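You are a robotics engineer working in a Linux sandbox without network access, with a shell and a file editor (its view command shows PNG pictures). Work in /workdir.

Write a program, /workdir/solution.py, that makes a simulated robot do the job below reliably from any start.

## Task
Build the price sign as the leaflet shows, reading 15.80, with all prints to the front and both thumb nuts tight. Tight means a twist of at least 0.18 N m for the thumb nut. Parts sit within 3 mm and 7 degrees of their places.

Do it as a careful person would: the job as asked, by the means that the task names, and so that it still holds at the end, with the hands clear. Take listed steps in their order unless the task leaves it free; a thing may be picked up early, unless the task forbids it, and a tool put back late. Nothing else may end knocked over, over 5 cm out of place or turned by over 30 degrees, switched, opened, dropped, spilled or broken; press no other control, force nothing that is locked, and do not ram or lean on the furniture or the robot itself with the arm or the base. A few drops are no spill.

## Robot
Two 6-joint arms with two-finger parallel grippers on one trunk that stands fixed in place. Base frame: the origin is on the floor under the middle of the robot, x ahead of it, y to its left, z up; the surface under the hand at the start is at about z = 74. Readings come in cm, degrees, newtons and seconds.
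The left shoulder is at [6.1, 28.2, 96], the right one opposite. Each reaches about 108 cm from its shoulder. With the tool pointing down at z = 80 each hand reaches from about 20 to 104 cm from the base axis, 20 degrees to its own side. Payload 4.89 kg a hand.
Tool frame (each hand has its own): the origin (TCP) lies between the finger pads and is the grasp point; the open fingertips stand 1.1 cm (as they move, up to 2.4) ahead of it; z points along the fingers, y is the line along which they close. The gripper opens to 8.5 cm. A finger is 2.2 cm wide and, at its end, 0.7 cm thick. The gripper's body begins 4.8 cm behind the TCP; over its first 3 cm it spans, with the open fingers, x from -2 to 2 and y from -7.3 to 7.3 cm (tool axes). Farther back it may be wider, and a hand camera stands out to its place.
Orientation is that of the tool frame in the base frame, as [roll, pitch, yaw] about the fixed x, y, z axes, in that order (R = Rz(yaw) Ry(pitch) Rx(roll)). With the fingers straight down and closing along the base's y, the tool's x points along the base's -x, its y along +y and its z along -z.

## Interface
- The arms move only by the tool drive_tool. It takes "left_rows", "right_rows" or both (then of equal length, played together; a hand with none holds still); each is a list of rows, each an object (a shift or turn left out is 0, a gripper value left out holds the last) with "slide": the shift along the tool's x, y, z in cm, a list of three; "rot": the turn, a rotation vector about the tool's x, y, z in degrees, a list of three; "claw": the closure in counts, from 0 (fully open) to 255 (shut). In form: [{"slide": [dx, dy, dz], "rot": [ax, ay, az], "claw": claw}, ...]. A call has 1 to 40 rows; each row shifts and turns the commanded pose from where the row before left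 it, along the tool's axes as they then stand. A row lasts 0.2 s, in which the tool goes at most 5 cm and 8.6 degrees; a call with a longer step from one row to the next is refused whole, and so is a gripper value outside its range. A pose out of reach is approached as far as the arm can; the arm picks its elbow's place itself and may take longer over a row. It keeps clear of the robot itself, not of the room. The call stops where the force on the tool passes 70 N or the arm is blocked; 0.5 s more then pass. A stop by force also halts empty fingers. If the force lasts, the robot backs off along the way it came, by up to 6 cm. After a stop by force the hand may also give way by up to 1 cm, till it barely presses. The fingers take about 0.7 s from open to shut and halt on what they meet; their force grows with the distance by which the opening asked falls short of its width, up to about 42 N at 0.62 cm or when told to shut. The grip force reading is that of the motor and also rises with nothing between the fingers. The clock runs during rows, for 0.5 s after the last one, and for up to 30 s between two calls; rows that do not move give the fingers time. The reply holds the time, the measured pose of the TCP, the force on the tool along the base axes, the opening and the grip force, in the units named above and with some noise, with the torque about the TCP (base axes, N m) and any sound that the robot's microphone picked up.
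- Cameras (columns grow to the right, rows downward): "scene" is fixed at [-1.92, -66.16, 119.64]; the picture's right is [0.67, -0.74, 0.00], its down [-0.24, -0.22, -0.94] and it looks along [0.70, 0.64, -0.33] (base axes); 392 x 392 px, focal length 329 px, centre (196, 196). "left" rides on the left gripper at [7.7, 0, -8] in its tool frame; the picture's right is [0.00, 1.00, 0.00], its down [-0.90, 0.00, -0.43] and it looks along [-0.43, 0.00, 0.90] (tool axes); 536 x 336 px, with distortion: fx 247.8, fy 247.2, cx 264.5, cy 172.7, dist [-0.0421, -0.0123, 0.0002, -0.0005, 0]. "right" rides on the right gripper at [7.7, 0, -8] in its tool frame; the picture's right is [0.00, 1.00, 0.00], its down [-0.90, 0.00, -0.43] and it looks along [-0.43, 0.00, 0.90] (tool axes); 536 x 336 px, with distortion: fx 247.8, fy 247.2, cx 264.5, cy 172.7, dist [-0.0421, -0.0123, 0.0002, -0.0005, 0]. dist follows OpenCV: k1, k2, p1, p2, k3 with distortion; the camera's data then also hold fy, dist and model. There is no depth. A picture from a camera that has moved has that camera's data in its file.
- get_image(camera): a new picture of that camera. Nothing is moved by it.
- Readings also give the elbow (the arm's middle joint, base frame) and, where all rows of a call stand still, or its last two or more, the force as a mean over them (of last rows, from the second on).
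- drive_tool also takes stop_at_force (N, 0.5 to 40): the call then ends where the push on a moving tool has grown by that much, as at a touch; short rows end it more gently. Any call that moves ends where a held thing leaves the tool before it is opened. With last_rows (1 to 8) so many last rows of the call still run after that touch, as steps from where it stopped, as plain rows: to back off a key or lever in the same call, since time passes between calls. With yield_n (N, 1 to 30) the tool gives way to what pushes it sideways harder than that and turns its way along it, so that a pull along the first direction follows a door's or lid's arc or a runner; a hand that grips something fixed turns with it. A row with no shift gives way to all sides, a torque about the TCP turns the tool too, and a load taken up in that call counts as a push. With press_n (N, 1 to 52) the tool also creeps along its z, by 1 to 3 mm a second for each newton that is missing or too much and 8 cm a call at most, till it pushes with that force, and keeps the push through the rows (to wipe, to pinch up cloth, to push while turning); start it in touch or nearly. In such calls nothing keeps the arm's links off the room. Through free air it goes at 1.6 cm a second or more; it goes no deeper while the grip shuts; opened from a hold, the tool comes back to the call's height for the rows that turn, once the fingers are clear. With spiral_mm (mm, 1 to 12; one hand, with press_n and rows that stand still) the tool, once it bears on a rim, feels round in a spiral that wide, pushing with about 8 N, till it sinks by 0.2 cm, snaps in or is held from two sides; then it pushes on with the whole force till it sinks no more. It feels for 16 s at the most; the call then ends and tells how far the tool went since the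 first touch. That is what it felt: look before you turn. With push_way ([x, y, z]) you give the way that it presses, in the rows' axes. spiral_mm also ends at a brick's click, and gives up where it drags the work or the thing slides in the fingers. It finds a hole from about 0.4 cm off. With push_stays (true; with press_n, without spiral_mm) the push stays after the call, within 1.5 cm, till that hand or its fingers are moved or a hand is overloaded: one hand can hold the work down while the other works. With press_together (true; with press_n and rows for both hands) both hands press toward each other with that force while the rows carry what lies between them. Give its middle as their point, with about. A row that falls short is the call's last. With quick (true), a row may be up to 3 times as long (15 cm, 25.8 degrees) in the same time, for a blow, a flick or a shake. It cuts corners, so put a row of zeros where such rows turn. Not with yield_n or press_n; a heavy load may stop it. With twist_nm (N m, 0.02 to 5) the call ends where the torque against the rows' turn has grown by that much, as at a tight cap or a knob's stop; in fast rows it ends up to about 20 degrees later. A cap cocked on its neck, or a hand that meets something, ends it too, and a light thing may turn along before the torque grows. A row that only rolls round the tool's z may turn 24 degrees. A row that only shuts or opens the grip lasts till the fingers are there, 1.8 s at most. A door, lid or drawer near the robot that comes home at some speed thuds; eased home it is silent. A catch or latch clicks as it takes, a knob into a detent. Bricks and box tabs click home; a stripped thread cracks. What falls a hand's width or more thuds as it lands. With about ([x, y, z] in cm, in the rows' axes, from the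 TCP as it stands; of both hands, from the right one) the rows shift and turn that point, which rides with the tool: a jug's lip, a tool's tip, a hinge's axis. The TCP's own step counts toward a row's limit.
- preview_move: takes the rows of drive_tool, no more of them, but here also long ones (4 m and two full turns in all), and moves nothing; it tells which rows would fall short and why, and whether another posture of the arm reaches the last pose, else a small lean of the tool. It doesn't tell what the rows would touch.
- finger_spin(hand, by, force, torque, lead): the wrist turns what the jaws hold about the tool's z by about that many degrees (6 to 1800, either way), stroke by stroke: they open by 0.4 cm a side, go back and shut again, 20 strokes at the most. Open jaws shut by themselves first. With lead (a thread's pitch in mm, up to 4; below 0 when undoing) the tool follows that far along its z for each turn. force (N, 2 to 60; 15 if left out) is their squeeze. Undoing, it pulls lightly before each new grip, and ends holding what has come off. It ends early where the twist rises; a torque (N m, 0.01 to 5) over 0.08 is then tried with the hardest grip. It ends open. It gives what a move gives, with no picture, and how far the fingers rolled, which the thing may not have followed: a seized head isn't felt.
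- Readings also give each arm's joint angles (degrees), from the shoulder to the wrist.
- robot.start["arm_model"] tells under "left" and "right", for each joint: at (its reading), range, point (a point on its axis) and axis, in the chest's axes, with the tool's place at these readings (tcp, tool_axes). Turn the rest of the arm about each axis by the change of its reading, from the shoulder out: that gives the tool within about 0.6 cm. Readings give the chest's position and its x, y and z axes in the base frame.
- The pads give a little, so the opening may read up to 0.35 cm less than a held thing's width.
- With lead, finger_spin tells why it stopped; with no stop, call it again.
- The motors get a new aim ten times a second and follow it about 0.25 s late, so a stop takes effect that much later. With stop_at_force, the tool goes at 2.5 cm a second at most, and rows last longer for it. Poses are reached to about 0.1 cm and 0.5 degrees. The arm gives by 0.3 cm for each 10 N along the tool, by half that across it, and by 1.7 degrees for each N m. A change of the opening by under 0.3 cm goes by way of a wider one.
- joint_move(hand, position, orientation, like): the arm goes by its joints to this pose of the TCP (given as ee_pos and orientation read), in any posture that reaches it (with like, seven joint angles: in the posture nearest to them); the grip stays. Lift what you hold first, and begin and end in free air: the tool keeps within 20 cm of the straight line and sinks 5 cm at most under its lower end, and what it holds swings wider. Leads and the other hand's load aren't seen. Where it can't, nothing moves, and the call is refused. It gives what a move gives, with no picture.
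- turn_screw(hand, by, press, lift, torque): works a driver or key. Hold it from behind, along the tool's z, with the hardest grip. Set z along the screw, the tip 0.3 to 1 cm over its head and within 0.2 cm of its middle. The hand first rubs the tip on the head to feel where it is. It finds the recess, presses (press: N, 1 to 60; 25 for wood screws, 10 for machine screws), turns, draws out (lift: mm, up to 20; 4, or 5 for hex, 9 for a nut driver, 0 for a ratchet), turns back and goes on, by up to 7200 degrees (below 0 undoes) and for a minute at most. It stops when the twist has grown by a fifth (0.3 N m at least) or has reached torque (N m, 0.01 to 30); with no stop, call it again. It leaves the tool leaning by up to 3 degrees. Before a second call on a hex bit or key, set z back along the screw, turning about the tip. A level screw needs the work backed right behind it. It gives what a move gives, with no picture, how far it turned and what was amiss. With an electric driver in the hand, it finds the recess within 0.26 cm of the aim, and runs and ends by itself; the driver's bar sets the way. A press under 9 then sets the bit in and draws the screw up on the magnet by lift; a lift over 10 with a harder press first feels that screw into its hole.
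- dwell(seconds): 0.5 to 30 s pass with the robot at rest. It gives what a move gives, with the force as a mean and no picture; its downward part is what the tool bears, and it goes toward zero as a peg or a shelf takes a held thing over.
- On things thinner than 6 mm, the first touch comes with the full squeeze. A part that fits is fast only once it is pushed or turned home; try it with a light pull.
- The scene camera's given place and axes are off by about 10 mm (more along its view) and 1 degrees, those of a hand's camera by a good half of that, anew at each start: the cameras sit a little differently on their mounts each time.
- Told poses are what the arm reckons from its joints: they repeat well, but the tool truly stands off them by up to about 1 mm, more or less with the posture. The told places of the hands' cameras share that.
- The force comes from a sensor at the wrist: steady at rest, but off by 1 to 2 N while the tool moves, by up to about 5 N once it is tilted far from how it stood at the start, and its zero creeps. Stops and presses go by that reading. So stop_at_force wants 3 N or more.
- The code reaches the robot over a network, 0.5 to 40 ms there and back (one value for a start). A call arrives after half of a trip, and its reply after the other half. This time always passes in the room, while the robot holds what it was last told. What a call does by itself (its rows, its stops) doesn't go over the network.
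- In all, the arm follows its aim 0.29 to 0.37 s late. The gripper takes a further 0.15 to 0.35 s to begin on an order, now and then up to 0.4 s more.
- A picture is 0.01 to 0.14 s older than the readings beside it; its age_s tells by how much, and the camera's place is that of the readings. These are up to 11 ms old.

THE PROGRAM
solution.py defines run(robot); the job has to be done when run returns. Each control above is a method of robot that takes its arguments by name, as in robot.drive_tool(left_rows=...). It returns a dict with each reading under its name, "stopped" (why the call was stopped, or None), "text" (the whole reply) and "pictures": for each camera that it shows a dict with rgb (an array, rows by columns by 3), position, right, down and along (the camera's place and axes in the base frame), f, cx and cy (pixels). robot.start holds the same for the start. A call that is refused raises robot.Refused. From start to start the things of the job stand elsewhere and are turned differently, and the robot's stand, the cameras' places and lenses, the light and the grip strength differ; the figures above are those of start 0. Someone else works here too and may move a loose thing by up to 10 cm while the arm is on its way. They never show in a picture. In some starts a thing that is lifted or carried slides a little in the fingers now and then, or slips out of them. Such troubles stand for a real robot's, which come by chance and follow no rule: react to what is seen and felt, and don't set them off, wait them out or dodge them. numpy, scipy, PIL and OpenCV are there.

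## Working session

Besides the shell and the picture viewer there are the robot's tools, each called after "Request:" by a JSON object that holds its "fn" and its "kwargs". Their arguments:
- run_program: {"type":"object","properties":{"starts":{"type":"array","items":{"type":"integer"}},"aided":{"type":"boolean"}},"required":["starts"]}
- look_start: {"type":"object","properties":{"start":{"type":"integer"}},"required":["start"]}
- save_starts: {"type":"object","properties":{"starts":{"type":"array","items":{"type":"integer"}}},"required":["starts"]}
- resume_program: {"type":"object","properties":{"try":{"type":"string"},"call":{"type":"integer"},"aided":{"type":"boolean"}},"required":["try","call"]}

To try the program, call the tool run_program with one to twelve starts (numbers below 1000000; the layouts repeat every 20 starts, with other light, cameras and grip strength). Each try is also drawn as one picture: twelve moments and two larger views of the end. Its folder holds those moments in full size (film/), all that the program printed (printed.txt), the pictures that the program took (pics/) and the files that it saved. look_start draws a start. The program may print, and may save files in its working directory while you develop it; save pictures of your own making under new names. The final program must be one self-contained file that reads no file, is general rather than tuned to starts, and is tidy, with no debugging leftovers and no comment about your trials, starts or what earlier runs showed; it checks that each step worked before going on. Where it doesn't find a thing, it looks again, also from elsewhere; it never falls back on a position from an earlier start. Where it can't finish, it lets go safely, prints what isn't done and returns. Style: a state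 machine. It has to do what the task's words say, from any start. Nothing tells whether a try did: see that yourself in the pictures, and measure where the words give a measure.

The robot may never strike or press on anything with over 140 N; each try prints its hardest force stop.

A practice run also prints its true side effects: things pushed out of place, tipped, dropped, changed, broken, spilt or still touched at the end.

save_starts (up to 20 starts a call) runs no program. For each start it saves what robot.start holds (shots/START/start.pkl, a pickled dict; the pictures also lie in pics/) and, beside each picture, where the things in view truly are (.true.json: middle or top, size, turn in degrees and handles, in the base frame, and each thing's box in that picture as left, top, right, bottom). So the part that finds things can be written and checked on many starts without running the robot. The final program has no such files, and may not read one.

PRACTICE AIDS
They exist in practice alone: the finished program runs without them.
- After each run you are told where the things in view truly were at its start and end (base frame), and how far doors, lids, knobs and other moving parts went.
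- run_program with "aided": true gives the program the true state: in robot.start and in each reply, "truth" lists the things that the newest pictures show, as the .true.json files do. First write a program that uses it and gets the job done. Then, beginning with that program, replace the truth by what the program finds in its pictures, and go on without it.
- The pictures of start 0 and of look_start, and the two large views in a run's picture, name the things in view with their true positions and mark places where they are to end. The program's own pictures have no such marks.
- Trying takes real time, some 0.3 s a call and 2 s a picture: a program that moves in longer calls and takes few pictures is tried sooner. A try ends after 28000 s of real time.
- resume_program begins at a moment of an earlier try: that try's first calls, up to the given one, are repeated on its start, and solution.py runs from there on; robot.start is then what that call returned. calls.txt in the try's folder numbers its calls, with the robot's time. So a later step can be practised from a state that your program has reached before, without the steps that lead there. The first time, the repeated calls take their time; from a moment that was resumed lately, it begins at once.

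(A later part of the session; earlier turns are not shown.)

```bash
cd /workdir; cat src/m_job.py
```

```text
# ---------------------------------------------------------------- the job

class Handling:
    """How a kind of part is handled. grip: height of the grasp point over its foot; width: its size between
    the fingers; seat: height of its place over the table. Over that place, it first meets the sign at entry,
    and has gone in once it is below slack. beside: the way to a bare spot as high as the place."""

    def __init__(self, grip, width, seat, entry, slack, beside=None):
        self.grip, self.width, self.seat, self.entry, self.slack, self.beside = grip, width, seat, entry, slack, beside
        self.hover = max(entry, PLATE + TILE_HEIGHT - seat) + SAG + 1.7


HANDLING = {'tile': Handling(7.0, 0.8, PLATE, 1.2, 0.6, (0, 2.2)), 'post': Handling(14.5, 2.0, PLATE, 2.8, 1.8, (0, 3)),
            'bar': Handling(2.6, 1.8, 8.8, 11.2, 3.0), 'board': Handling(7.2, 0.4, 10.2, 9.8, 3.0),
            'rail': Handling(2.55, 2.4, 17.6, 2.4, 1.5), 'nut': Handling(2.7, 2.56, 18.8, 1.2, 0.85, (3, 0)),
            'star': Handling(8.0, 0.4, 18.8, 1.4, 0.65, (3.5, 0))}
STEPS = [(name, x) for name, x in POCKETS.items()] + \
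        [('post', -POST_X), ('post', POST_X), ('bar', 0), ('board', 0), ('rail', 0),
         ('nut', -POST_X), ('nut', POST_X), ('star', 0)]
HOMES = {'left': planar(31, 38, 112, 0) @ DOWN, 'right': planar(33, -48, 112, 0) @ DOWN}
SURVEY = {'left': ((43, 29, 12), (72, 29, 0), (56, 6, 12)), 'right': ((43, -33, 12), (72, -31, 0), (71, -6, 0))}
NUDGES = ((0, 0), (0, 0.14), (0, -0.14), (0.17, 0), (-0.17, 0))
POSE_DOUBT = spread(0.03, 0.03, 0.03, 0.06, 0.06, 0.06)
MOUNT_DOUBT = spread(0.6, 0.6, 0.6, 1.5, 1.5, 1.5)
GROOVED = ('bar', 'board')
SLOT_STEPS = step_grid((1.5, 31), STILL, STILL, STILL, STILL, STILL)
SEAT_STEPS = step_grid(STILL, STILL, (1.4, 15), (6, 7), (4, 5), STILL)
MOST_SETBACKS = 8
MOST_DOUBTS = 4
NUT_TWIST = 0.26


class Grip:
    """A way to hold a part: the arm, the tool's pose in the part's frame, and the turn of the part in its seat."""

    def __init__(self, arm, flip, lean, height, seat_yaw):
        self.arm, self.seat_yaw, self.key = arm, seat_yaw, (arm.side, flip, lean, seat_yaw)
        self.hold = planar(0, 0, height, flip) @ turn('y', lean) @ DOWN
        self.room, self.score = -99.0, -99.0


class Job:
    """A state machine: each state is a method that returns the name of the next."""

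    def __init__(self, robot):
        self.robot, self.scene = robot, Scene()
        self.arms = {side: Arm(robot, side) for side in ('left', 'right')}
        self.state, self.arm = 'survey', self.arms['right']
        self.floor = TABLE_HEIGHT + 26
        self.base, self.calibrated, self.overview, self.rounds = None, False, [], 0
        self.unread, self.lost, self.resume = [], None, None
        self.doubts, self.unconfirmed = 0, []
        self.step, self.setbacks, self.failed_grips = 0, 0, []
        self.part, self.grip, self.side_view = None, None, None

    def advance(self):
        try:
            self.state = getattr(self, self.state)()
        except (Trouble, self.robot.Refused) as trouble:
            self.state = self.setback(trouble)

    def setback(self, trouble):
        """The state in which to go on after something went wrong."""
        self.count(trouble)
        if self.state == 'give_up':
            return 'end'
        if self.setbacks > MOST_SETBACKS:
            return 'give_up'
        if self.arm.lost_load:
            return 'recover'
        if self.arm.load is not None:
            return 'put_back'
        return 'withdraw' if self.part else 'search' if self.lost else 'read' if self.unread else 'survey'

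    def count(self, trouble):
        say(f'{self.state}: {trouble}')
        note('SETBACK', self.state, trouble)
        self.setbacks += 1

    # ------------------------------------------------------------ helpers

    @property
    def how(self):
        return HANDLING[self.part.kind]

    def obstacles(self, arm, *skip):
        idle = [Body([box('unknown', (-5, 10.5), both(16), (-40, 2.5))], home)
                for side, home in HOMES.items() if side != arm.side]
        return Obstacles([t for t in self.scene.things if t not in skip] + self.scene.walls() + idle, self.floor)

    def use(self, arm):
        """Send the other arm home and go on with this one."""
        other = self.arm
        if other is not arm and gap(other.pose, HOMES[other.side])[0] > 3:
            other.travel(HOMES[other.side], self.obstacles(other))
        self.arm = arm

    def peek(self, target, yaw, distances, leans, turns=(0,)):
        """A picture of the target from the first viewpoint that the arm can get to; None if there is none."""
        arm, obstacles = self.arm, self.obstacles(self.arm)
        inward = -np.sign(HOMES[arm.side][1, 3])
        choices = [(i + 1.5 * j + abs(more) / 15 + aside / 5, distance, lean, more, aside)
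                   for i, distance in enumerate(distances) for j, lean in enumerate(leans)
                   for more in turns for aside in (0, 5, 10)]
        for _, distance, lean, more, aside in sorted(choices):
            path = arm.route(shift(y=inward * aside) @ arm.facing(target, yaw + more, distance, lean), obstacles)
            if path is not None:
                arm.follow(path)
                arm.insist(arm.stopped in (None, FELL_SHORT))
                return arm.look()
        return None

    def study(self, *viewpoints):
        view = self.peek(*viewpoints)
        if view is None:
            raise Trouble(f'the {self.arm.side} arm has no free way to a viewpoint')
        return view

    def look_over(self):
        """Pictures of the whole table from both hands; each round takes them from elsewhere."""
        back, yaw = ((0, 0), (5, 20), (3, -20))[self.rounds % 3]
        self.rounds, self.overview = self.rounds + 1, []
        for side, spots in SURVEY.items():
            self.use(self.arms[side])
            arm, views = self.arm, []
            for x, y, lean in spots:
                path = arm.route(planar(x - back, y, 109, yaw) @ turn('y', lean) @ DOWN, self.obstacles(arm))
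                if path is not None:
                    arm.follow(path)
                    arm.insist(arm.stopped in (None, FELL_SHORT))
                views.append(arm.look())
            if not arm.camera.balanced:
                arm.camera.balance(views, PALETTE[TABLE] / table_colour(views))
            self.overview += views

    def seek(self, thing, then):
        self.count(f'the {thing.name} is not where it was')
        self.lost, self.resume = thing, then
        return 'search' if self.setbacks <= MOST_SETBACKS else 'give_up'

    def seat(self, yaw, dx=0.0, dy=0.0):
        return self.base.pose @ planar(STEPS[self.step][1] + dx, dy, self.how.seat, yaw)

    def over(self, place, height):
        """The tool's pose that has the held part at that height over a place."""
        return shift(z=height) @ place @ inv(self.arm.load.pose)

    def lower(self, place, entry):
        """Feel the held part down to a place, slowly from over the entry on; gives the height at which it stops.
        Between the posts it stops just short, for a push would spread them."""
        arm, foot = self.arm, self.arm.load.pose[:3, 3]
        start = self.over(place, entry + SAG)
        if start[2, 3] > arm.aim[2, 3]:
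            arm.rise(start[2, 3] - arm.aim[2, 3], 0.7)
        arm.insist(arm.slide(start, 1.0, stop_at_force=8))
        arm.settle(start, foot, 0.05)
        pressed = self.part.kind not in GROOVED or place[2, 3] < TABLE_HEIGHT + RACK_RIM
        if arm.feel(shift(z=-entry - SAG + (-0.8 if pressed else 0.25)) @ arm.aim) and pressed:
            raise Trouble(f'nothing bears the {self.part.name}')
        note('stopped', str(arm.stopped)[:20], arm.force, arm.torque, brief(inv(place) @ arm.pose @ arm.load.pose))
        return apply(arm.pose, foot)[2] - place[2, 3]

    def gauge(self):
        """Touch the held part down beside its place to learn how far it has slid in the fingers."""
        dx, dy = self.how.beside
        slid = self.lower(self.seat(self.grip.seat_yaw, -dx if STEPS[self.step][1] > 0 else dx, dy), self.how.entry)
        self.arm.load.pose = self.arm.load.pose @ shift(z=-slid)
        note('SLID', slid)
        return slid

    def let_go(self, pose, carrier):
        """Open the fingers, at first only so far that they catch the part if it rocks, and rise."""
        part, arm, how = self.part, self.arm, self.how
        part.pose, part.carrier, arm.load = pose, carrier, None
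        self.scene.things.append(part)
        arm.open(how.width + 0.35, wait=4)
        arm.open(how.width + 1.4)
        if part.kind != 'nut' or carrier is not self.base:
            arm.rise(part.height - how.grip + 5.0)

    def grips(self, arm):
        """The ways for the arm to hold the part, best first."""
        part, how, options = self.part, self.how, []
        obstacles = self.obstacles(arm, part)
        seat_yaws = {'post': (180 * (STEPS[self.step][1] > 0),), 'bar': (0, 180), 'rail': (0, 180), 'nut': (0, 180)}

        def ease(T, rise, wanted):
            there = arm.reach(T)
            if there is None or arm.reach(shift(z=rise) @ T) is None:
                return -99.0, -99.0
            joints = there[0]
            room = arm.room([T], obstacles, joints, opening=how.width + 1.4)[0]
            return room, min(room, wanted) - 0.002 * abs(joints[5]) - 0.01 * max(0, 60 - joints[2])

        flips = (180, 0, 90, 270, 45, 135, 225, 315) if part.kind == 'nut' else (180, 0)
        leans = (0,) if part.kind in ('bar', 'rail', 'nut') else (0, -8, 8, -15, 15, -22, 22)
        for flip, lean, yaw in product(flips, leans, seat_yaws.get(part.kind, (0,))):
            grip = Grip(arm, flip, lean, how.grip, yaw - flip * (part.kind == 'nut'))
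            (here, first), (there, second) = (ease(part.pose @ grip.hold, 8, 1.8),
                                              ease(self.seat(grip.seat_yaw) @ grip.hold, how.hover + 2, 1.0))
            grip.room = min(here, there)
            grip.score = first + second - 0.03 * abs(lean) - 1.5 * self.failed_grips.count(grip.key)
            options.append(grip)
        return sorted(options, key=lambda grip: -grip.score)

    # ------------------------------------------------------------ states: getting to know the table

    def survey(self):
        scene = self.scene
        self.look_over()
        scene.left_edge = left_edge(self.overview)
        if self.calibrated:
            return 'inventory'
        scene.things = []
        for kind in ('base', 'leaflet'):
            scene.discover(kind, scene.map(self.overview), 0.8)
        if not scene.every('base'):
            raise Trouble('the base was not found')
        self.base = scene.every('base')[0]
        Fit(self.overview, {self.base: ON_TABLE}, mount=MOUNT_DOUBT / 2)
        scene.discover('post rack', scene.map(self.overview), 0.8)
        note('edge', scene.left_edge, *[f'{t.kind[:5]} {max(m[0] for m in t.matches):.2f}' for t in scene.things if not t.carrier])
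        return 'calibrate'

    def calibrate(self):
        """Learn how each camera sits on its hand, from close pictures of the base."""
        scene, base, views = self.scene, self.base, []
        self.floor = TABLE_HEIGHT + (10 if scene.every('post rack') and scene.every('leaflet') else 20)
        for arm in sorted(self.arms.values(), key=lambda arm: arm is not self.arm):
            self.use(arm)
            for yaw, lean in ((-80, 15), (0, -12), (0, 25), (80, 15)):
                views.append(self.peek(apply(base.pose, (0, 0, 2)), yaw, (24, 28, 32, 37), (lean, lean - 10)))
        views = [v for v in views if v is not None]
        mounts = [arm.camera.mount for arm in self.arms.values()]
        Fit(views, {base: ON_TABLE}, scene.around(base), mount=MOUNT_DOUBT, reaches=(16, 10, 6, 3), spacing=7)
        fit = Fit(views, {base: spread(1, 1, 0.1, 0.05, 0.05, 2)}, scene.around(base), mount=MOUNT_DOUBT,
                  slip=POSE_DOUBT, reaches=(3, 2))
        note('base', brief(base.pose), *[fit.support(base, v) for v in views])
        good = [v.camera for v in views if fit.support(base, v) > 0.6]
        if any(good.count(arm.camera) < 3 for arm in self.arms.values()):
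            for arm, mount in zip(self.arms.values(), mounts):
                arm.camera.mount = mount
            raise Trouble('the close pictures of the base do not agree')
        self.calibrated = True
        return 'inventory'

    def inventory(self):
        scene = self.scene
        scene.things, strictness = [self.base], max(0.7, 1 - 0.1 * self.setbacks)
        scene.discover('leaflet', scene.map(self.overview))
        area = scene.map(self.overview)
        for kind in scene.missing():
            scene.discover(kind, area, strictness)
        note('found', scene.missing(), *[f'{t.kind[:5]} {max(m[0] for m in t.matches):.2f}' for t in scene.things[1:] if not t.carrier])
        check(self, 'inventory')
        if set(scene.missing()) - ({'leaflet'} if self.setbacks > 1 else set()):
            raise Trouble('not found: ' + ', '.join(scene.missing()))
        self.floor = TABLE_HEIGHT
        self.unread = [t for kind in ('tile rack', 'star rack', 'board rack') for t in scene.every(kind)]
        return 'read'

    def read(self):
        """Read the prints in one rack, which also tells which side is the front."""
        scene, rack = self.scene, self.unread[0]
        self.use(self.arms['left' if rack.pose[1, 3] > 0 else 'right'])
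        yaw = yaw_of(rack.pose) + 90 + (0, 12, -12)[self.setbacks % 3]
        view = self.study(apply(rack.pose, (0, 0, 4)), yaw, (24, 28), (-22, -12, 0), (0, 15, -15, 30, -30))
        support = scene.refine(rack, [view], 1.6)
        if support < SURE:
            return self.seek(rack, 'read')
        parts = scene.riders(rack)
        names = [read_front(view, part) for part in parts]
        note('read', rack.kind, support, names)
        if not any(names):
            scene.move(rack, rack.pose @ turn('z', 180))
        if not all(names):
            raise Trouble(f'the prints in the {rack.name} were not read')
        for part, name in zip(parts, names):
            part.label(name)
        self.unread.pop(0)
        absent = {name for name, _ in STEPS} - {t.name for t in scene.things}
        if absent and not self.unread:
            self.unread = scene.every('tile rack')
            raise Trouble('no tile reads ' + ', '.join(sorted(absent)))
        if self.unread:
            return 'read'
        self.setbacks = 0
        return 'choose'

    def search(self):
        """Find a thing that has been moved: from above its old place, else from all over the table."""
        scene, thing = self.scene, self.lost
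        x, y = thing.pose[:2, 3]
        yaws = (0,) if thing.kind == 'nut' else yaw_of(thing.pose) + np.arange(-75, 76, 3)
        views = [self.peek((x + dx, y + dy, TABLE_HEIGHT), yaw, (38, 43, 34, 49), (lean, lean - 12), (0, 20, -20))
                 for dx, dy, yaw, lean in ((-3, -9, -10, 0), (3, 9, 10, 15))]
        views = [v for v in views if v is not None]
        found = bool(views) and scene.locate(thing, Map(views, (x - 32, x + 32), (y - 32, y + 32)), yaws, 0.9, 13.0)
        note('search', thing.kind, found, [(round(m[0], 2), brief(m[2])[[0, 1, 5]]) for m in thing.matches], error(self, thing))
        if not found and self.arm.load is None:
            self.look_over()
            found = scene.locate(thing, scene.map(self.overview), yaws, 0.85)
        if not found:
            self.resume = 'read' if self.unread else 'choose'
            raise Trouble(f'the {thing.name} was not found')
        self.lost = None
        return self.resume

    # ------------------------------------------------------------ states: one part after the other

    def choose(self):
        if self.step == len(STEPS):
            return 'finish'
        if self.lost is not None:
            return 'search'
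        name, x = STEPS[self.step]
        if self.part is None:
            spot = apply(self.base.pose, (x, 0, 0))
            waiting = [t for t in self.scene.things if t.name == name and not t.placed]
            self.part = min(waiting, key=lambda t: np.linalg.norm(t.pose[:3, 3] - spot))

        def fitness(arm):
            across = max(0.0, -np.sign(HOMES[arm.side][1, 3]) * self.part.pose[1, 3])
            return self.grips(arm)[0].score - 0.04 * across + 0.1 * (arm is self.arm)

        self.use(max(self.arms.values(), key=fitness))
        return 'find'

    def find(self):
        """Look at the part from the side."""
        part = self.part
        yaw = 0 if part.root.kind == 'nut' else wrap(yaw_of(part.root.pose) + 90, 180)
        self.side_view = self.study(apply(part.pose, (0, 0, 0.6 * part.height)), yaw, (20, 24, 28, 34), (0, -10),
                                    (0, 25, -25, 50, -50))
        support = self.scene.refine(part.root, [self.side_view], 1.2)
        note('found', self.arm.side, support, error(self, part))
        return 'approach' if support > SURE else self.seek(part.root, 'choose')

    def approach(self):
        """Bring the open fingers over the part, and measure it from there."""
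        scene, part, arm, how = self.scene, self.part, self.arm, self.how
        arm.open(how.width + 2.4)
        rise = part.height - how.grip + (7.5 if part.kind in ('bar', 'rail') else 4.0)
        for self.grip in self.grips(arm)[:6]:
            path = arm.route(shift(z=rise) @ part.pose @ self.grip.hold, self.obstacles(arm))
            if path is not None and self.grip.room > 0.1:
                break
            self.failed_grips.append(self.grip.key)
        else:
            raise Trouble(f'the {arm.side} hand has no free way to the {part.name}')
        arm.insist(arm.follow(path))
        view = arm.look()
        check(self, 'above')
        body, views = scene.whole(part.root), [self.side_view, view]
        fit = Fit(views, {body: spread(1, 1, 0.05, 0.1, 0.1, 3)}, scene.around(part.root), slip=POSE_DOUBT,
                  reaches=(5, 3, 2.5))
        supports = [fit.support(body, v) for v in views]
        if min(supports) < 0.35:
            note('above', *supports)
            return self.seek(part.root, 'choose')
        told = view.tool @ inv(view.slip) @ inv(view.tool) @ body.pose
        scene.move(part.root, planar(*told[:3, 3], yaw_of(told)))
        note('above', self.grip.key, self.grip.room, *supports, error(self, part))
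        if part.carrier not in (None, self.base):
            scene.align(views, part.carrier)
            support, miss = scene.measure(part, views, SLOT_STEPS, spread(0.5, 0.03, 0.03, 0.1, 0.1, 0.3))
            note('own', support, brief(miss))
            if abs(miss[0, 3]) > 0.25 and part.kind != 'post':
                part.pose = part.pose @ shift(miss[0, 3])
        if part.kind == 'nut' and part.carrier is self.base:
            return 'tighten'
        angle = groove_turn(views, part) if part.kind == 'post' else 0
        if angle:
            part.pose = part.pose @ turn('z', angle)
            raise Trouble('the groove of the post faces another way')
        return 'grasp'

    def grasp(self):
        part, arm, how = self.part, self.arm, self.how
        goal = planar(*part.pose[:3, 3], yaw_of(part.pose)) @ self.grip.hold
        arm.open(how.width + 1.4)
        arm.insist(arm.slide(shift(z=1.5) @ goal, 1.0, stop_at_force=8) and arm.feel(goal, 8, 0.3))
        arm.settle(goal, within=0.08)
        arm.shut()
        if not how.width - 0.3 < arm.opening < how.width + 0.3:
            raise Trouble(f'the fingers did not close on the {part.name}')
        note('gripped', arm.opening, arm.squeeze, arm.force)
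        part.home = part.home or (part.carrier, inv(part.root.pose) @ part.pose if part.carrier else part.pose)
        self.scene.things.remove(part)
        arm.load = Body(part.solids, frame((inv(arm.pose) @ part.pose)[:3, 3] * (1, 0, 1), self.grip.hold[:3, :3].T))
        arm.held_width = how.width
        depth = how.entry + 1.5 if part.carrier is self.base else 4.0 if part.kind == 'post' else 3.0
        arm.insist(arm.slide(shift(z=depth) @ arm.aim, 0.5, stop_at_force=12))
        look(self, 'lifted')
        return 'carry'

    def carry(self):
        """Bring the part over its place and see that the base is still there; a broad part would hide it."""
        arm, obstacles = self.arm, self.obstacles(self.arm)
        near = np.sign(apply(inv(self.base.pose), arm.chain.points[0])[1])
        for aside in (7 * near, -7 * near, 0) if self.part.kind in ('bar', 'rail') else (0,):
            path = arm.route(self.over(self.seat(self.grip.seat_yaw, 0, aside), self.how.hover), obstacles)
            if path is not None:
                break
        else:
            raise Trouble(f'the {arm.side} arm has no free way to the sign')
        arm.insist(arm.follow(path))
        found = self.scene.confirm(self.base, arm.look())
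        check(self, 'carried')
        note('base', float(found), error(self, self.base))
        if not found:
            return self.seek(self.base, 'carry')
        if aside:
            arm.insist(arm.slide(self.over(self.seat(self.grip.seat_yaw), self.how.hover), 2.0))
        return 'insert'

    def insert(self):
        """Feel the part down into its place. If it stops early, see whether it only hangs lower in the fingers;
        if it caught on something, try a little to each side."""
        part, how = self.part, self.how
        for nudge in NUDGES[:3 if part.kind in GROOVED else None]:
            height = self.lower(self.seat(self.grip.seat_yaw, *nudge), how.entry)
            if height > how.slack and how.beside and height - self.gauge() < how.slack:
                height = self.lower(self.seat(self.grip.seat_yaw, *nudge), how.entry)
            look(self, 'inserted')
            if height < how.slack:
                self.let_go(self.seat(self.grip.seat_yaw), self.base)
                return 'tighten' if part.kind == 'nut' else 'verify'
        raise Trouble(f'the {part.name} does not go in')

    def tighten(self):
        """Spin the nut down, then make sure by a slow turn that it holds the twist."""
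        arm, how = self.arm, self.how
        goal = shift(z=0.5) @ self.part.pose @ self.grip.hold
        arm.open(how.width + 1.4)
        arm.insist(arm.feel(goal, 12, 0.3))
        arm.settle(goal, within=0.06)
        for calls in range(7):
            arm.read(self.robot.finger_spin(hand=arm.side, by=1800, force=15, torque=0.35, lead=1.0))
            arm.aim = arm.pose
            note('spin', arm.text.split('\n')[-3:], brief(arm.pose))
            if arm.stopped or calls > 1:
                arm.shut()
                if arm.opening < how.width - 0.5:
                    raise Trouble('the nut is not on its stud')
                before = heading(arm.pose)
                arm.follow(between(arm.aim, arm.aim @ turn('z', 30), 30), twist_nm=NUT_TWIST)
                tight = 'torque grew' in (arm.stopped or '')
                note('check', arm.opening, str(arm.stopped)[:150], before - heading(arm.pose))
                arm.open(how.width + 1.4)
                if tight:
                    arm.rise(4.0)
                    return 'verify'
        raise Trouble('the nut does not get tight')

    def verify(self):
        """Measure from above and from the side how the part sits in the sign."""
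        scene, part = self.scene, self.part
        views, yaw = [self.arm.look()], wrap(yaw_of(self.base.pose) + 90, 180)
        views.append(self.peek(apply(part.pose, (0, 0, 0.5 * part.height)), yaw, (24, 28, 33), (-22, -10),
                               (0, 20, -20, 40, -40)))
        views = [v for v in views if v is not None]
        check(self, 'verify')
        scene.align(views, self.base)
        share, miss = scene.measure(part, views, SEAT_STEPS, spread(0.15, 0.1, 0.5, 2, 1.5, 1))
        middle = np.array([0, 0, part.height / 2])
        offset = np.abs(apply(miss, middle) - middle).max()
        leans = [scene.post_lean(post, views) for post in scene.every('post') if part.kind in GROOVED]
        note('verify', share, brief(miss), np.array(leans), error(self, part))
        if share < 0.35 or offset > 0.25 or gap(miss, np.eye(4))[1] > 6 or np.abs(leans).max(initial=0) > 0.2:
            note('VERIFY FAILED')
            self.doubts += 1
            if self.doubts <= MOST_DOUBTS:
                part.pose = self.seat(self.grip.seat_yaw, 0.8 * sum(leans))
                raise Trouble(f'the {part.name} does not sit right')
            self.unconfirmed.append(part.name)
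        part.placed, self.part = True, None
        self.step, self.setbacks, self.doubts, self.failed_grips = self.step + 1, 0, 0, []
        return 'choose'

    # ------------------------------------------------------------ states: putting things right

    def withdraw(self):
        """Open the empty fingers and rise, to begin the step anew."""
        arm = self.arm
        if self.grip is not None:
            self.failed_grips.append(self.grip.key)
        arm.open(max(arm.opening, self.how.width + 1.4))
        arm.rise(np.clip(TABLE_HEIGHT + 32 - arm.aim[2, 3], 0, 7))
        return 'choose'

    def put_back(self):
        """Set the part down, so that it can be measured and taken afresh."""
        scene, part, arm = self.scene, self.part, self.arm
        carrier, place = part.home
        if self.setbacks > 2:
            self.failed_grips.append(self.grip.key)
        arm.rise(np.clip(TABLE_HEIGHT + 36 - arm.aim[2, 3], 0, 3), 0.7)
        if part.kind == 'post':
            carrier, place = None, scene.free_place(part, arm.pose @ arm.load.pose)
        hover = self.how.hover if part.kind == 'tile' else 5.5
        arm.travel(self.over(place if carrier is None else carrier.pose @ place, hover), self.obstacles(arm))
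        if carrier is not None:
            scene.confirm(carrier, arm.look())
            place = carrier.pose @ place
        self.lower(place, 0.0 if carrier is None else RACK_RIM - RACK_FLOOR)
        self.let_go(place, carrier)
        return 'choose'

    def recover(self):
        arm, part = self.arm, self.part
        part.pose, arm.load = arm.pose @ arm.load.pose, None
        self.scene.things.append(part)
        arm.open(self.how.width + 2.4)
        arm.rise(8)
        return dev_recover(self)

    def give_up(self):
        if self.arm.lost_load:
            self.arm.load = None
        if self.arm.load is not None:
            self.put_back()
        elif self.part is not None:
            self.withdraw()
        return 'finish'

    def finish(self):
        self.state = 'give_up'
        for arm in sorted(self.arms.values(), key=lambda arm: arm is not self.arm):
            if gap(arm.pose, HOMES[arm.side])[0] > 3:
                arm.travel(HOMES[arm.side], self.obstacles(arm))
        return 'end'
```

```bash
cd /workdir; cat src/a_geom.py src/d_parts.py src/e_arm.py
```

```text
from functools import cached_property
from itertools import product

import numpy as np
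import cv2
from scipy.spatial.transform import Rotation


# ---------------------------------------------------------------- frames (cm, degrees)

def frame(pos=(0, 0, 0), rot=None):
    T = np.eye(4)
    T[:3, 3] = pos
    if rot is not None:
        T[:3, :3] = rot
    return T


def shift(x=0.0, y=0.0, z=0.0):
    return frame((x, y, z))


def turn(axis, deg):
    return frame(rot=Rotation.from_euler(axis, deg, degrees=True).as_matrix())


def planar(x, y, z, yaw):
    return shift(x, y, z) @ turn('z', yaw)


def inv(T):
    R = T[:3, :3].T
    return frame(-R @ T[:3, 3], R)


def apply(T, points):
    return np.asarray(points, float) @ T[:3, :3].T + T[:3, 3]


def step_frame(v):
    """The frame for a six-vector: shift, then rotation vector in radians."""
    return frame(v[:3], Rotation.from_rotvec(v[3:]).as_matrix())


def step_frames(steps):
    frames = np.tile(np.eye(4), (len(steps), 1, 1))
    frames[:, :3, 3], frames[:, :3, :3] = steps[:, :3], Rotation.from_rotvec(steps[:, 3:]).as_matrix()
    return frames


def frame_step(T):
    return np.r_[T[:3, 3], Rotation.from_matrix(T[:3, :3]).as_rotvec()]


def yaw_of(T):
    return float(np.degrees(np.arctan2(T[1, 0], T[0, 0])))


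def tilt_of(T):
    return float(np.degrees(np.arccos(np.clip(T[2, 2], -1, 1))))


def wrap(deg, period=360.0):
    return (deg + period / 2) % period - period / 2


def gap(A, B):
    """Distance and angle between two frames."""
    v = frame_step(inv(A) @ B)
    return float(np.linalg.norm(v[:3])), float(np.degrees(np.linalg.norm(v[3:])))


def spread(x, y, z, rx, ry, rz):
    return np.r_[x, y, z, np.radians([rx, ry, rz])]


DOWN = frame(rot=np.diag([-1.0, 1.0, -1.0]))


# ---------------------------------------------------------------- the kit
# Every part has its origin in the middle of its foot, x along the sign in the way of reading,
# y to the back and z up. A post's groove lies on its +x side.

TABLE_HEIGHT = 74.0
PLATE, POCKET_RIM, SOCKET_RIM, POST_X = 1.6, 2.8, 4.4, 13.3
TILE_HEIGHT, POST_HEIGHT, STUD_HEIGHT = 7.0, 16.0, 18.4
RACK_FLOOR, RACK_RIM = 0.8, 2.0
RACK_SLOTS = (-9.9, -3.3, 3.3, 9.9)
POCKETS = {'1': -9.87, '5': -5.77, '.': -2.57, '8': 0.63, '0': 4.73, 'unit': 9.23}
TILE_WIDTHS = {'.': 1.6, 'unit': 4.2}


def base_solids():
    solids = [box('orange', both(30.28), both(8.9), (0.35, 1.46)),
              box('white', both(10.05), both(1.25, -3.4), (1.63, 1.65)),
              box('black', both(23.4), both(1.48), (PLATE, 2.73)),
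              box('unknown', both(23.8), both(0.8), (2.6, 2.74))]
    for x in (-POST_X, POST_X):
        solids += [box('black', both(2.87, x), both(2.87), (PLATE, 4.35)),
                   box('unknown', both(2.2, x), both(2.2), (4.2, 4.36))]
    return solids


def tile_solids(name):
    if name == 'unread':
        return [box('unknown', both(4.2), both(0.8), (0, TILE_HEIGHT))]
    width = TILE_WIDTHS.get(name, 3.4)
    solids = [box('red' if name == 'unit' else 'yellow', both(width - 0.04), both(0.79), (0.02, 6.97))]
    return solids + [box('unknown', both(width - 0.9), (-0.41, -0.39), (1.3, 6.3))]


def post_solids():
    """The sides of a post mirror the table; its top looks bluish."""
    return [box('mirror', both(2), both(2), (0, 15.9)), box('steel', (-1, 0.4), both(2), (15.9, 15.97)),
            box('steel', (0.4, 1), (-1, -0.53), (15.9, 15.97)), box('steel', (0.4, 1), (0.53, 1), (15.9, 15.97)),
            box('unknown', (0.45, 1.01), both(1.0), (7, 15.91)), rod('unknown', 0, 0, 0.33, (15.97, STUD_HEIGHT))]


def bar_solids():
    return [box('black', both(24.36), both(1.78), (0.06, 1.34)), box('black', both(25.55), both(0.37), (0.1, 1.35))]


def board_solids():
    return [box('white', both(25.55), both(0.41), (0, 7.18)), box('teal', both(24.3), (-0.215, -0.2), (0.25, 6.98)),
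            box('unknown', both(23), (-0.225, -0.2), (0.8, 6.3))]


def rail_solids():
    return [box('orange', both(29.17), both(2.39), (0.04, 1.18)), box('black', both(3.08), both(1.07), (1.18, 2.57)),
            box('unknown', both(2.4), both(0.5), (2.5, 2.58))] + \
           [rod('hole', x, 0, 0.36, (1.17, 1.19)) for x in (-POST_X, POST_X)]


def nut_solids():
    return [rod('black', 0, 0, 1.28, (0.6, 1.52)), rod('brass', 0, 0, 0.62, (0.01, 0.6)),
            rod('hole', 0, 0, 0.3, (0, 1.6))]


def star_solids():
    return [box('red', both(2.37), both(0.38), (0, 3)), box('unknown', both(4.4), (-0.2, -0.18), (4, 6.4))] + \
           [box('red', both(5.03), both(0.38), both(5.03), shift(z=5.2) @ turn('y', 45 + 30 * k)) for k in range(3)]


def rack_solids(length, slot):
    return [box('wood', both(length - 0.05), (s * slot / 2, s * 2.2), (0.6, 1.95)) for s in (-1, 1)] + \
           [box('unknown', both(length - 0.1), both(4.3), (0, 0.6))]


def post_holder_solids():
    return [box('wood', both(11.97), both(5.98), (0, 0.74))] + \
           [box('wood', both(3.7, x), both(3.7), (0.74, 2.97)) for x in (-3.5, 3.5)]


def leaflet_solids():
    return [box('paper', both(42), (0, 0.2), (0, 29.7), turn('x', -27)),
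            box('unknown', both(39), (-0.02, 0), (1.5, 28.2), turn('x', -27))]


def finger_tip(opening):
    """How far the fingertips stand ahead of the grasp point."""
    return 2.4 - 1.3 * (max(opening, 0.0) / 8.5) ** 2.5


def finger_solids(opening):
    tip, y, solids = finger_tip(opening), opening / 2, [box('unknown', both(5.0), both(7.6), (-12, -4.6))]
    for s in (-1, 1):
        solids += [box('unknown', both(2.3), (s * (y - 0.03), s * (y + 0.78)), (tip - 4, tip + 0.05)),
                   box('unknown', both(1.9), (s * (y + 0.7), s * (y + 1.5)), (tip - 5, tip - 0.7)),
                   box('unknown', both(4.2), (s * (y + 0.1), s * (y + 2.4)), (-9, tip - 3.2)),
                   box('unknown', both(3.2), (s * y, s * max(y + 5.0, 6.6)), (-9, tip - 3.7))]
    return solids


def hand_solids(opening):
    """The whole hand, with its wrist and its camera."""
    return finger_solids(opening) + [box('unknown', both(8.4), both(8.4), (-34, -8.5)),
                                     box('unknown', both(4), both(14.6), (-9, -4.8)),
                                     box('unknown', (2, 10.5), both(5), (-12.6, -6.5))]


# ---------------------------------------------------------------- arms

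ROOM = 1.5
SAG = 2.0
FELL_SHORT = 'it fell short'


class Trouble(Exception):
    """A step did not go as planned."""


def say(*words):
    print(*words, flush=True)


class Chain:
    """The joints of one arm."""

    def __init__(self, model, chest):
        self.used = [k for k, axis in enumerate(model['axis']) if any(axis)]
        self.rest, self.range = (np.array(model[key], float)[self.used] for key in ('at', 'range'))
        self.points = apply(chest, np.array(model['point'])[self.used])
        self.axes = np.array(model['axis'], float)[self.used] @ chest[:3, :3].T
        self.axes /= np.linalg.norm(self.axes, axis=1, keepdims=True)
        self.tool = chest @ frame(model['tcp'], Rotation.from_matrix(np.array(model['tool_axes']).T).as_matrix())
        self.range[:, 0] += 3
        self.range[:, 1] -= 3
        self.range[2, 0] += 9

    def forward(self, joints):
        turns = Rotation.from_rotvec(self.axes * np.radians(joints - self.rest)[:, None]).as_matrix()
        R, t = np.eye(3), np.zeros(3)
        points, axes = np.empty((6, 3)), np.empty((6, 3))
        for k in range(6):
            points[k], axes[k] = R @ self.points[k] + t, R @ self.axes[k]
            R = R @ turns[k]
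            t = points[k] - R @ self.points[k]
        return frame(t, R) @ self.tool, points, axes

    def solve(self, goal, joints):
        """The joints next to the given ones that reach the goal, and their places; None if there are none."""
        for _ in range(25):
            T, points, axes = self.forward(joints)
            error = np.r_[goal[:3, 3] - T[:3, 3], 20 * cv2.Rodrigues(goal[:3, :3] @ T[:3, :3].T)[0].ravel()]
            if np.abs(error).max() < 0.05:
                inside = (joints > self.range[:, 0]).all() and (joints < self.range[:, 1]).all()
                return (joints, points) if inside else None
            J = np.r_[np.cross(axes, T[:3, 3] - points).T, 20 * axes.T]
            step = np.degrees(np.linalg.solve(J.T @ J + 0.5 * np.eye(6), J.T @ error))
            joints = joints + step * min(1.0, 25 / np.abs(step).max())
        return None


def hand_balls(opening):
    """The hand, its camera and its wrist as balls (x, y, z, radius) in the tool frame."""
    tip, y = finger_tip(opening), opening / 2
    half = [(x, y + 0.35, tip - z, 0.38) for x in (-0.75, 0.75) for z in (0.38, 1.2, 2.1, 3.0)]
    half += [(0, y + 0.6, tip - z, 0.85) for z in (1.6, 2.8)]
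    half += [(x, y + 1.1, tip - 4.4, 1.1) for x in (-1, 1)]
    half += [(0, min(y + 2.8, 5.8), tip - 5.8, 1.6), (0, 5.2, -7.8, 2.0), (0, 2.8, -6.9, 2.0)]
    balls = half + [(x, -y, z, r) for x, y, z, r in half]
    balls += [(0, 0, -z, 4.1) for z in (11.7, 14.5, 17.5, 20.5)]
    return np.array(balls + [(0, 0, -6.9, 2.0), (8.1, 0, -9.0, 2.4), (5, 0, -11, 1.6)])


def bounds(solids):
    """The lowest and the highest corner of a box round the solids."""
    signs = np.array([(x, y, z) for x in (-1, 1) for y in (-1, 1) for z in (-1, 1)])
    corners = np.vstack([apply(s.pose, signs * s.half) for s in solids])
    return corners.min(0), corners.max(0)


def body_balls(body, sag=0.0):
    """A body as small balls, lengthened downward by sag."""
    low, high = bounds(body.solids)
    low[2] -= sag
    grid = np.meshgrid(*(np.linspace(a + 0.15, b - 0.15, max(2, int((b - a) / 1.2) + 1)) for a, b in zip(low, high)))
    points = apply(body.pose, np.stack(grid, -1).reshape(-1, 3))
    return np.c_[points, np.full(len(points), 0.15)]


class Obstacles:
    """Boxes to keep clear of, and the table."""

    def __init__(self, bodies, floor):
        boxes = [(b.pose @ b.solids[0].pose, *bounds([s.moved(inv(b.solids[0].pose)) for s in b.solids])) for b in bodies]
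        frames = np.array([inv(T @ frame((low + high) / 2)) for T, low, high in boxes]).reshape(-1, 4, 4)
        self.turns, self.shifts = frames[:, :3, :3].transpose(0, 2, 1), frames[:, None, :3, 3]
        self.halves = np.array([(high - low) / 2 for _, low, high in boxes]).reshape(-1, 1, 3)
        self.floor = floor

    def distances(self, points):
        outside = np.abs(points.reshape(-1, 3) @ self.turns + self.shifts) - self.halves
        distance = np.linalg.norm(np.maximum(outside, 0), axis=2) + np.minimum(outside.max(2), 0)
        return distance.min(0, initial=99.0).reshape(points.shape[:-1])

    def clearance(self, balls):
        return (self.distances(balls[:, :3]) - balls[:, 3]).min()

    def clearances(self, poses, balls):
        """The least distance of the balls from the boxes and the floor, for each of the poses."""
        points = balls[:, :3] @ poses[:, :3, :3].transpose(0, 2, 1) + poses[:, None, :3, 3]
        return (np.minimum(self.distances(points), points[..., 2] - self.floor) - balls[:, 3]).min(1)

    def height(self, balls, cruise):
        return (balls[:, 2] - balls[:, 3]).min() - max(self.floor, TABLE_HEIGHT + cruise)


def pieces(bodies):
    """Each solid of the bodies as a body of its own."""
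    return [Body([s], body.pose) for body in bodies for s in body.solids]


def between(A, B, count):
    """count poses from A to B, without A."""
    spin = Rotation.from_matrix(A[:3, :3].T @ B[:3, :3]).as_rotvec()
    return [frame(A[:3, 3] + (B[:3, 3] - A[:3, 3]) * k / count,
                  A[:3, :3] @ Rotation.from_rotvec(spin * k / count).as_matrix()) for k in range(1, count + 1)]


def line(A, B, stride=3.5, swing=8.0):
    distance, angle = gap(A, B)
    return between(A, B, max(1, int(np.ceil(max(distance / stride, angle / swing) - 1e-6))))


def heading(T):
    """The turn of a hand about the vertical; 0 has its camera toward the robot."""
    return float(np.degrees(np.arctan2(-T[0, 1], T[1, 1])))


def sweep(A, B, about):
    """Poses from A to B on a straight line, turning by the given angle about the vertical."""
    lean = frame(rot=(turn('z', -about) @ B)[:3, :3], pos=B[:3, 3])
    distance, angle = gap(A, lean)
    count = max(1, int(np.ceil(max(distance / 3.5, (angle + abs(about)) / 8.0))))
    return [frame(T[:3, 3], turn('z', about * (k + 1) / count)[:3, :3] @ T[:3, :3])
            for k, T in enumerate(between(A, lean, count))]


class Arm:
    """One arm with its hand and camera."""

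    def __init__(self, robot, side):
        self.robot, self.side = robot, side
        start = robot.start
        self.chain = Chain(start['arm_model'][side], frame(start['chest position'], np.array(start['chest axes']).T))
        self.read(start)
        self.aim = self.pose
        self.load, self.held_width = None, 0.0
        picture = robot.get_image(camera=side)['pictures'][side]
        axes = Rotation.from_matrix(np.column_stack([picture[k] for k in ('right', 'down', 'along')])).as_matrix()
        self.camera = Camera(picture, inv(self.pose) @ frame(picture['position'], axes))

    def read(self, reply):
        def value(name):
            return np.array(reply[f'{self.side}_{name}'], float)

        self.pose = frame(value('ee_pos'), Rotation.from_euler('xyz', value('orientation'), degrees=True).as_matrix())
        self.opening, self.squeeze = float(value('opening')), float(value('gripper_force'))
        self.force, self.torque = value('ft_force'), value('torque')
        self.joints = value('joint angles')[self.chain.used]
        self.stopped, self.text = reply['stopped'], reply['text']

    def look(self):
        rgb = self.robot.get_image(camera=self.side)['pictures'][self.side]['rgb']
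        masks = finger_solids(self.opening)
        if self.load is not None:
            masks += [Solid('unknown', self.load.pose @ s.pose, s.half + 0.1, s.is_round) for s in self.load.solids]
        return View(self.camera, rgb, self.pose, masks)

    def drive(self, rows, **options):
        self.read(self.robot.drive_tool(**{f'{self.side}_rows': rows}, **options))
        if self.stopped:
            self.aim = self.pose
        if self.lost_load:
            raise Trouble('the part slipped out of the fingers')

    @property
    def lost_load(self):
        return self.load is not None and self.opening < self.held_width / 2

    def follow(self, path, **options):
        """Go through the poses, one a row. False if something stopped the arm."""
        for first in range(0, len(path), 40):
            rows = []
            for T in path[first:first + 40]:
                step = frame_step(inv(self.aim) @ T)
                rows.append({'slide': step[:3].tolist(), 'rot': np.degrees(step[3:]).tolist()})
                self.aim = T
            self.drive(rows, **options)
            if self.stopped:
                return False
            distance, angle = gap(self.aim, self.pose)
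            if distance > 1.0 or angle > 3.0:
                self.aim, self.stopped = self.pose, FELL_SHORT
                return False
        return True

    def slide(self, goal, stride=3.5, **options):
        return self.follow(line(self.aim, goal, stride), **options)

    def feel(self, goal, force=6.0, stride=0.1):
        """Creep to the goal. False if the hand met something on the way."""
        return self.slide(goal, stride, stop_at_force=force)

    def rise(self, height, stride=1.5):
        """Go straight up, also from a touch."""
        self.insist(self.slide(shift(z=height) @ self.aim, stride, stop_at_force=30))

    def settle(self, goal, point=(0, 0, 0), within=0.03):
        """Work against the joints' friction till the point (tool frame) is at its goal, seen from above."""
        for attempt in range(8):
            miss = apply(goal, point) - apply(self.pose, point)
            spin = Rotation.from_matrix(goal[:3, :3] @ self.pose[:3, :3].T).as_rotvec()
            square = np.degrees(np.abs(spin)).max() < 0.25 + 0.03 * attempt
            if square and np.hypot(*miss[:2]) < within * (1 + 0.1 * attempt) and abs(miss[2]) < 0.12:
                break
            gain = 1.0 if np.linalg.norm(miss) > 0.15 else 0.7
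            centre = frame(apply(self.aim, point))
            nudge = step_frame(np.r_[gain * miss, (0.0 if square else gain) * spin])
            self.insist(self.slide(centre @ nudge @ inv(centre) @ self.aim, 1.0))

    def open(self, width, wait=0):
        self.drive([{'claw': int(np.clip(round((8.53 - width) / 0.0334), 0, 255))}] + [{}] * wait)

    def shut(self):
        self.drive([{'claw': 255}])

    def balls(self, T, joint_places, opening=None, load=None):
        balls = hand_balls(self.opening if opening is None else opening)
        if load is not None:
            balls = np.vstack([balls, load])
        elbow, wrist, cross = joint_places[2:5]
        links = [(*(wrist + (elbow - wrist) * k / 5), 5.0 if k < 5 else 7.5) for k in range(6)]
        links += [(*p, 4.8) for p in (cross, (cross + wrist) / 2, apply(T, (0, 0, -24.2)))]
        return np.vstack([np.c_[apply(T, balls[:, :3]), balls[:, 3]], links])

    def reach(self, goal):
        """The joints and their places at the goal; None if it is out of reach."""
        joints = self.joints.copy()
        bearing = np.degrees(np.arctan2(*(goal[:2, 3] - self.chain.points[0, :2])[::-1]))
        pan = bearing * self.chain.axes[0, 2]
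        roll = wrap(pan - heading(goal) * self.chain.axes[0, 2])
        joints[[0, 1, 2, 3, 4, 5]] = pan, 15, 90, 105, 90, np.clip(roll, -150, 150)
        for extra in (0, -360, 360):
            found = self.chain.solve(goal, joints + [0, 0, 0, 0, 0, extra])
            if found is not None or abs(roll) < 130:
                break
        return found

    def room(self, path, obstacles, joints, enough=-99.0, opening=None, cruise=0.0):
        """The least clearance along the path, and the joints at its end; (-99, None) if it can't be followed."""
        load = None if self.load is None else body_balls(self.load, SAG)
        least = 99.0
        for T in path:
            found = self.chain.solve(T, joints)
            if found is None and gap(T, self.aim)[0] < 4:
                found = self.joints, self.chain.forward(self.joints)[1]
            if found is None:
                return -99.0, None
            joints = found[0]
            balls = self.balls(T, found[1], opening, load)
            least = min(least, obstacles.clearance(balls), obstacles.height(balls, cruise) + 1.0)
            if least < enough:
                break
        return least, joints

    def route(self, goal, obstacles):
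        """A path to the goal: up, across (round things, if need be) and down. None if there is none."""
        there = self.reach(goal)
        if there is None:
            return None
        start = self.aim
        about = wrap(heading(goal) - heading(start))
        wanted = ((there[0][0] - self.joints[0]) - (there[0][5] - self.joints[5])) * self.chain.axes[0, 2]
        about += 360 * round((wanted - about) / 360)
        first = min(ROOM, self.room([start], obstacles, self.joints)[0] - 0.15)
        last = min(ROOM, self.room([goal], obstacles, there[0])[0] - 0.15)
        if last < 0:
            return None
        span = goal[:2, 3] - start[:2, 3]
        aside = np.array([-span[1], span[0]]) / max(np.linalg.norm(span), 1e-6)
        lowest = min(start[2, 3], goal[2, 3])
        cruise = 0 if np.linalg.norm(span) < 2 else 9 if self.load is None else 2.5
        options = [(rise, cap, bow) for rise in (0, 3, 6, 9, 12, 16, 20, 25, 31) for cap in (99, 9, 3)
                   for bow in (0, -7, 7, -14, 14) if cap == 99 or cap < rise]
        for rise, cap, bow in sorted(options, key=lambda o: o[0] + 1.5 * abs(o[2]) + 6 * (o[1] < 99)):
            high, over = (shift(z=np.clip(lowest + rise - T[2, 3], 0, cap)) @ T for T in (start, goal))
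            across = sweep(high, over, about)
            if bow or cap < 99:
                half = (len(across) + 1) // 2
                middle = shift(*(aside * bow), max(0, lowest + rise - across[half - 1][2, 3])) @ across[half - 1]
                part = about * half / len(across)
                across = sweep(high, middle, part) + sweep(middle, over, about - part)
            legs = [(line(start, high), first, 0), (across, ROOM, cruise), (line(over, goal), last, 0)]
            joints, path, previous = self.joints, [], start
            for leg, enough, height in legs:
                fine = [T for A, B in zip([previous] + leg, leg) for T in line(A, B, 1.8, 8.5)]
                least, joints = self.room(fine, obstacles, joints, enough, cruise=height)
                if joints is None or least < enough:
                    break
                if max(gap(previous, leg[-1])) > 1e-3:
                    path += leg + [leg[-1]]
                previous = leg[-1]
            else:
                return path or [goal]
        return None

    def posture(self, goal):
        """The joints for a pose in which the tool may point any way; None if there are none."""
        pan = np.degrees(np.arctan2(*(goal[:2, 3] - self.chain.points[0, :2])[::-1])) * self.chain.axes[0, 2]
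        tries = (self.chain.solve(goal, np.array([pan, 15, 95, bend, 90, roll]))
                 for bend in (110, 30, 190) for roll in (0, -90, 90, -160, 160))
        return next((found[0] for found in tries if found is not None and abs(found[0][4] - 90) < 55), None)

    def swing(self, goal, obstacles):
        """A path to the goal on which all joints turn evenly; None if it isn't free."""
        here, there = self.chain.solve(self.aim, self.joints), self.posture(goal)
        if here is None or there is None:
            return None
        count = int(np.abs(there - here[0]).sum() / 8) + 1
        poses = [self.chain.forward(here[0] + (there - here[0]) * k / count)[0] for k in range(1, count)] + [goal]
        path = [T for A, B in zip([self.aim] + poses, poses) for T in line(A, B)]
        enough = min(ROOM, self.room([self.aim], obstacles, self.joints)[0] - 0.15)
        return path if self.room(path, obstacles, self.joints, enough)[0] >= enough else None

    def back_off(self, distance):
        self.insist(self.slide(self.aim @ shift(z=-distance), 1.0, stop_at_force=30))

    def travel(self, goal, obstacles):
        level = max(tilt_of(T @ DOWN) for T in (self.aim, goal)) > 78
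        path = None if level else self.route(goal, obstacles)
        path = path or self.swing(goal, obstacles)
        if path is None:
            raise Trouble(f'the {self.side} arm has no free way to {np.round(goal[:3, 3], 1)}')
        self.insist(self.follow(path))

    def insist(self, arrived):
        if not arrived:
            raise Trouble(f'the {self.side} arm was stopped: {self.stopped}')

    def facing(self, target, yaw, distance, lean=0.0, above=8.0):
        """The tool pose from which the camera sees the target at that distance, a little above the picture's middle."""
        R = turn('z', yaw) @ turn('y', lean) @ DOWN
        ray = np.array([0, -np.sin(np.radians(above)), np.cos(np.radians(above))])
        return frame(np.asarray(target) - apply(R @ self.camera.mount, ray * distance), R[:3, :3])
```

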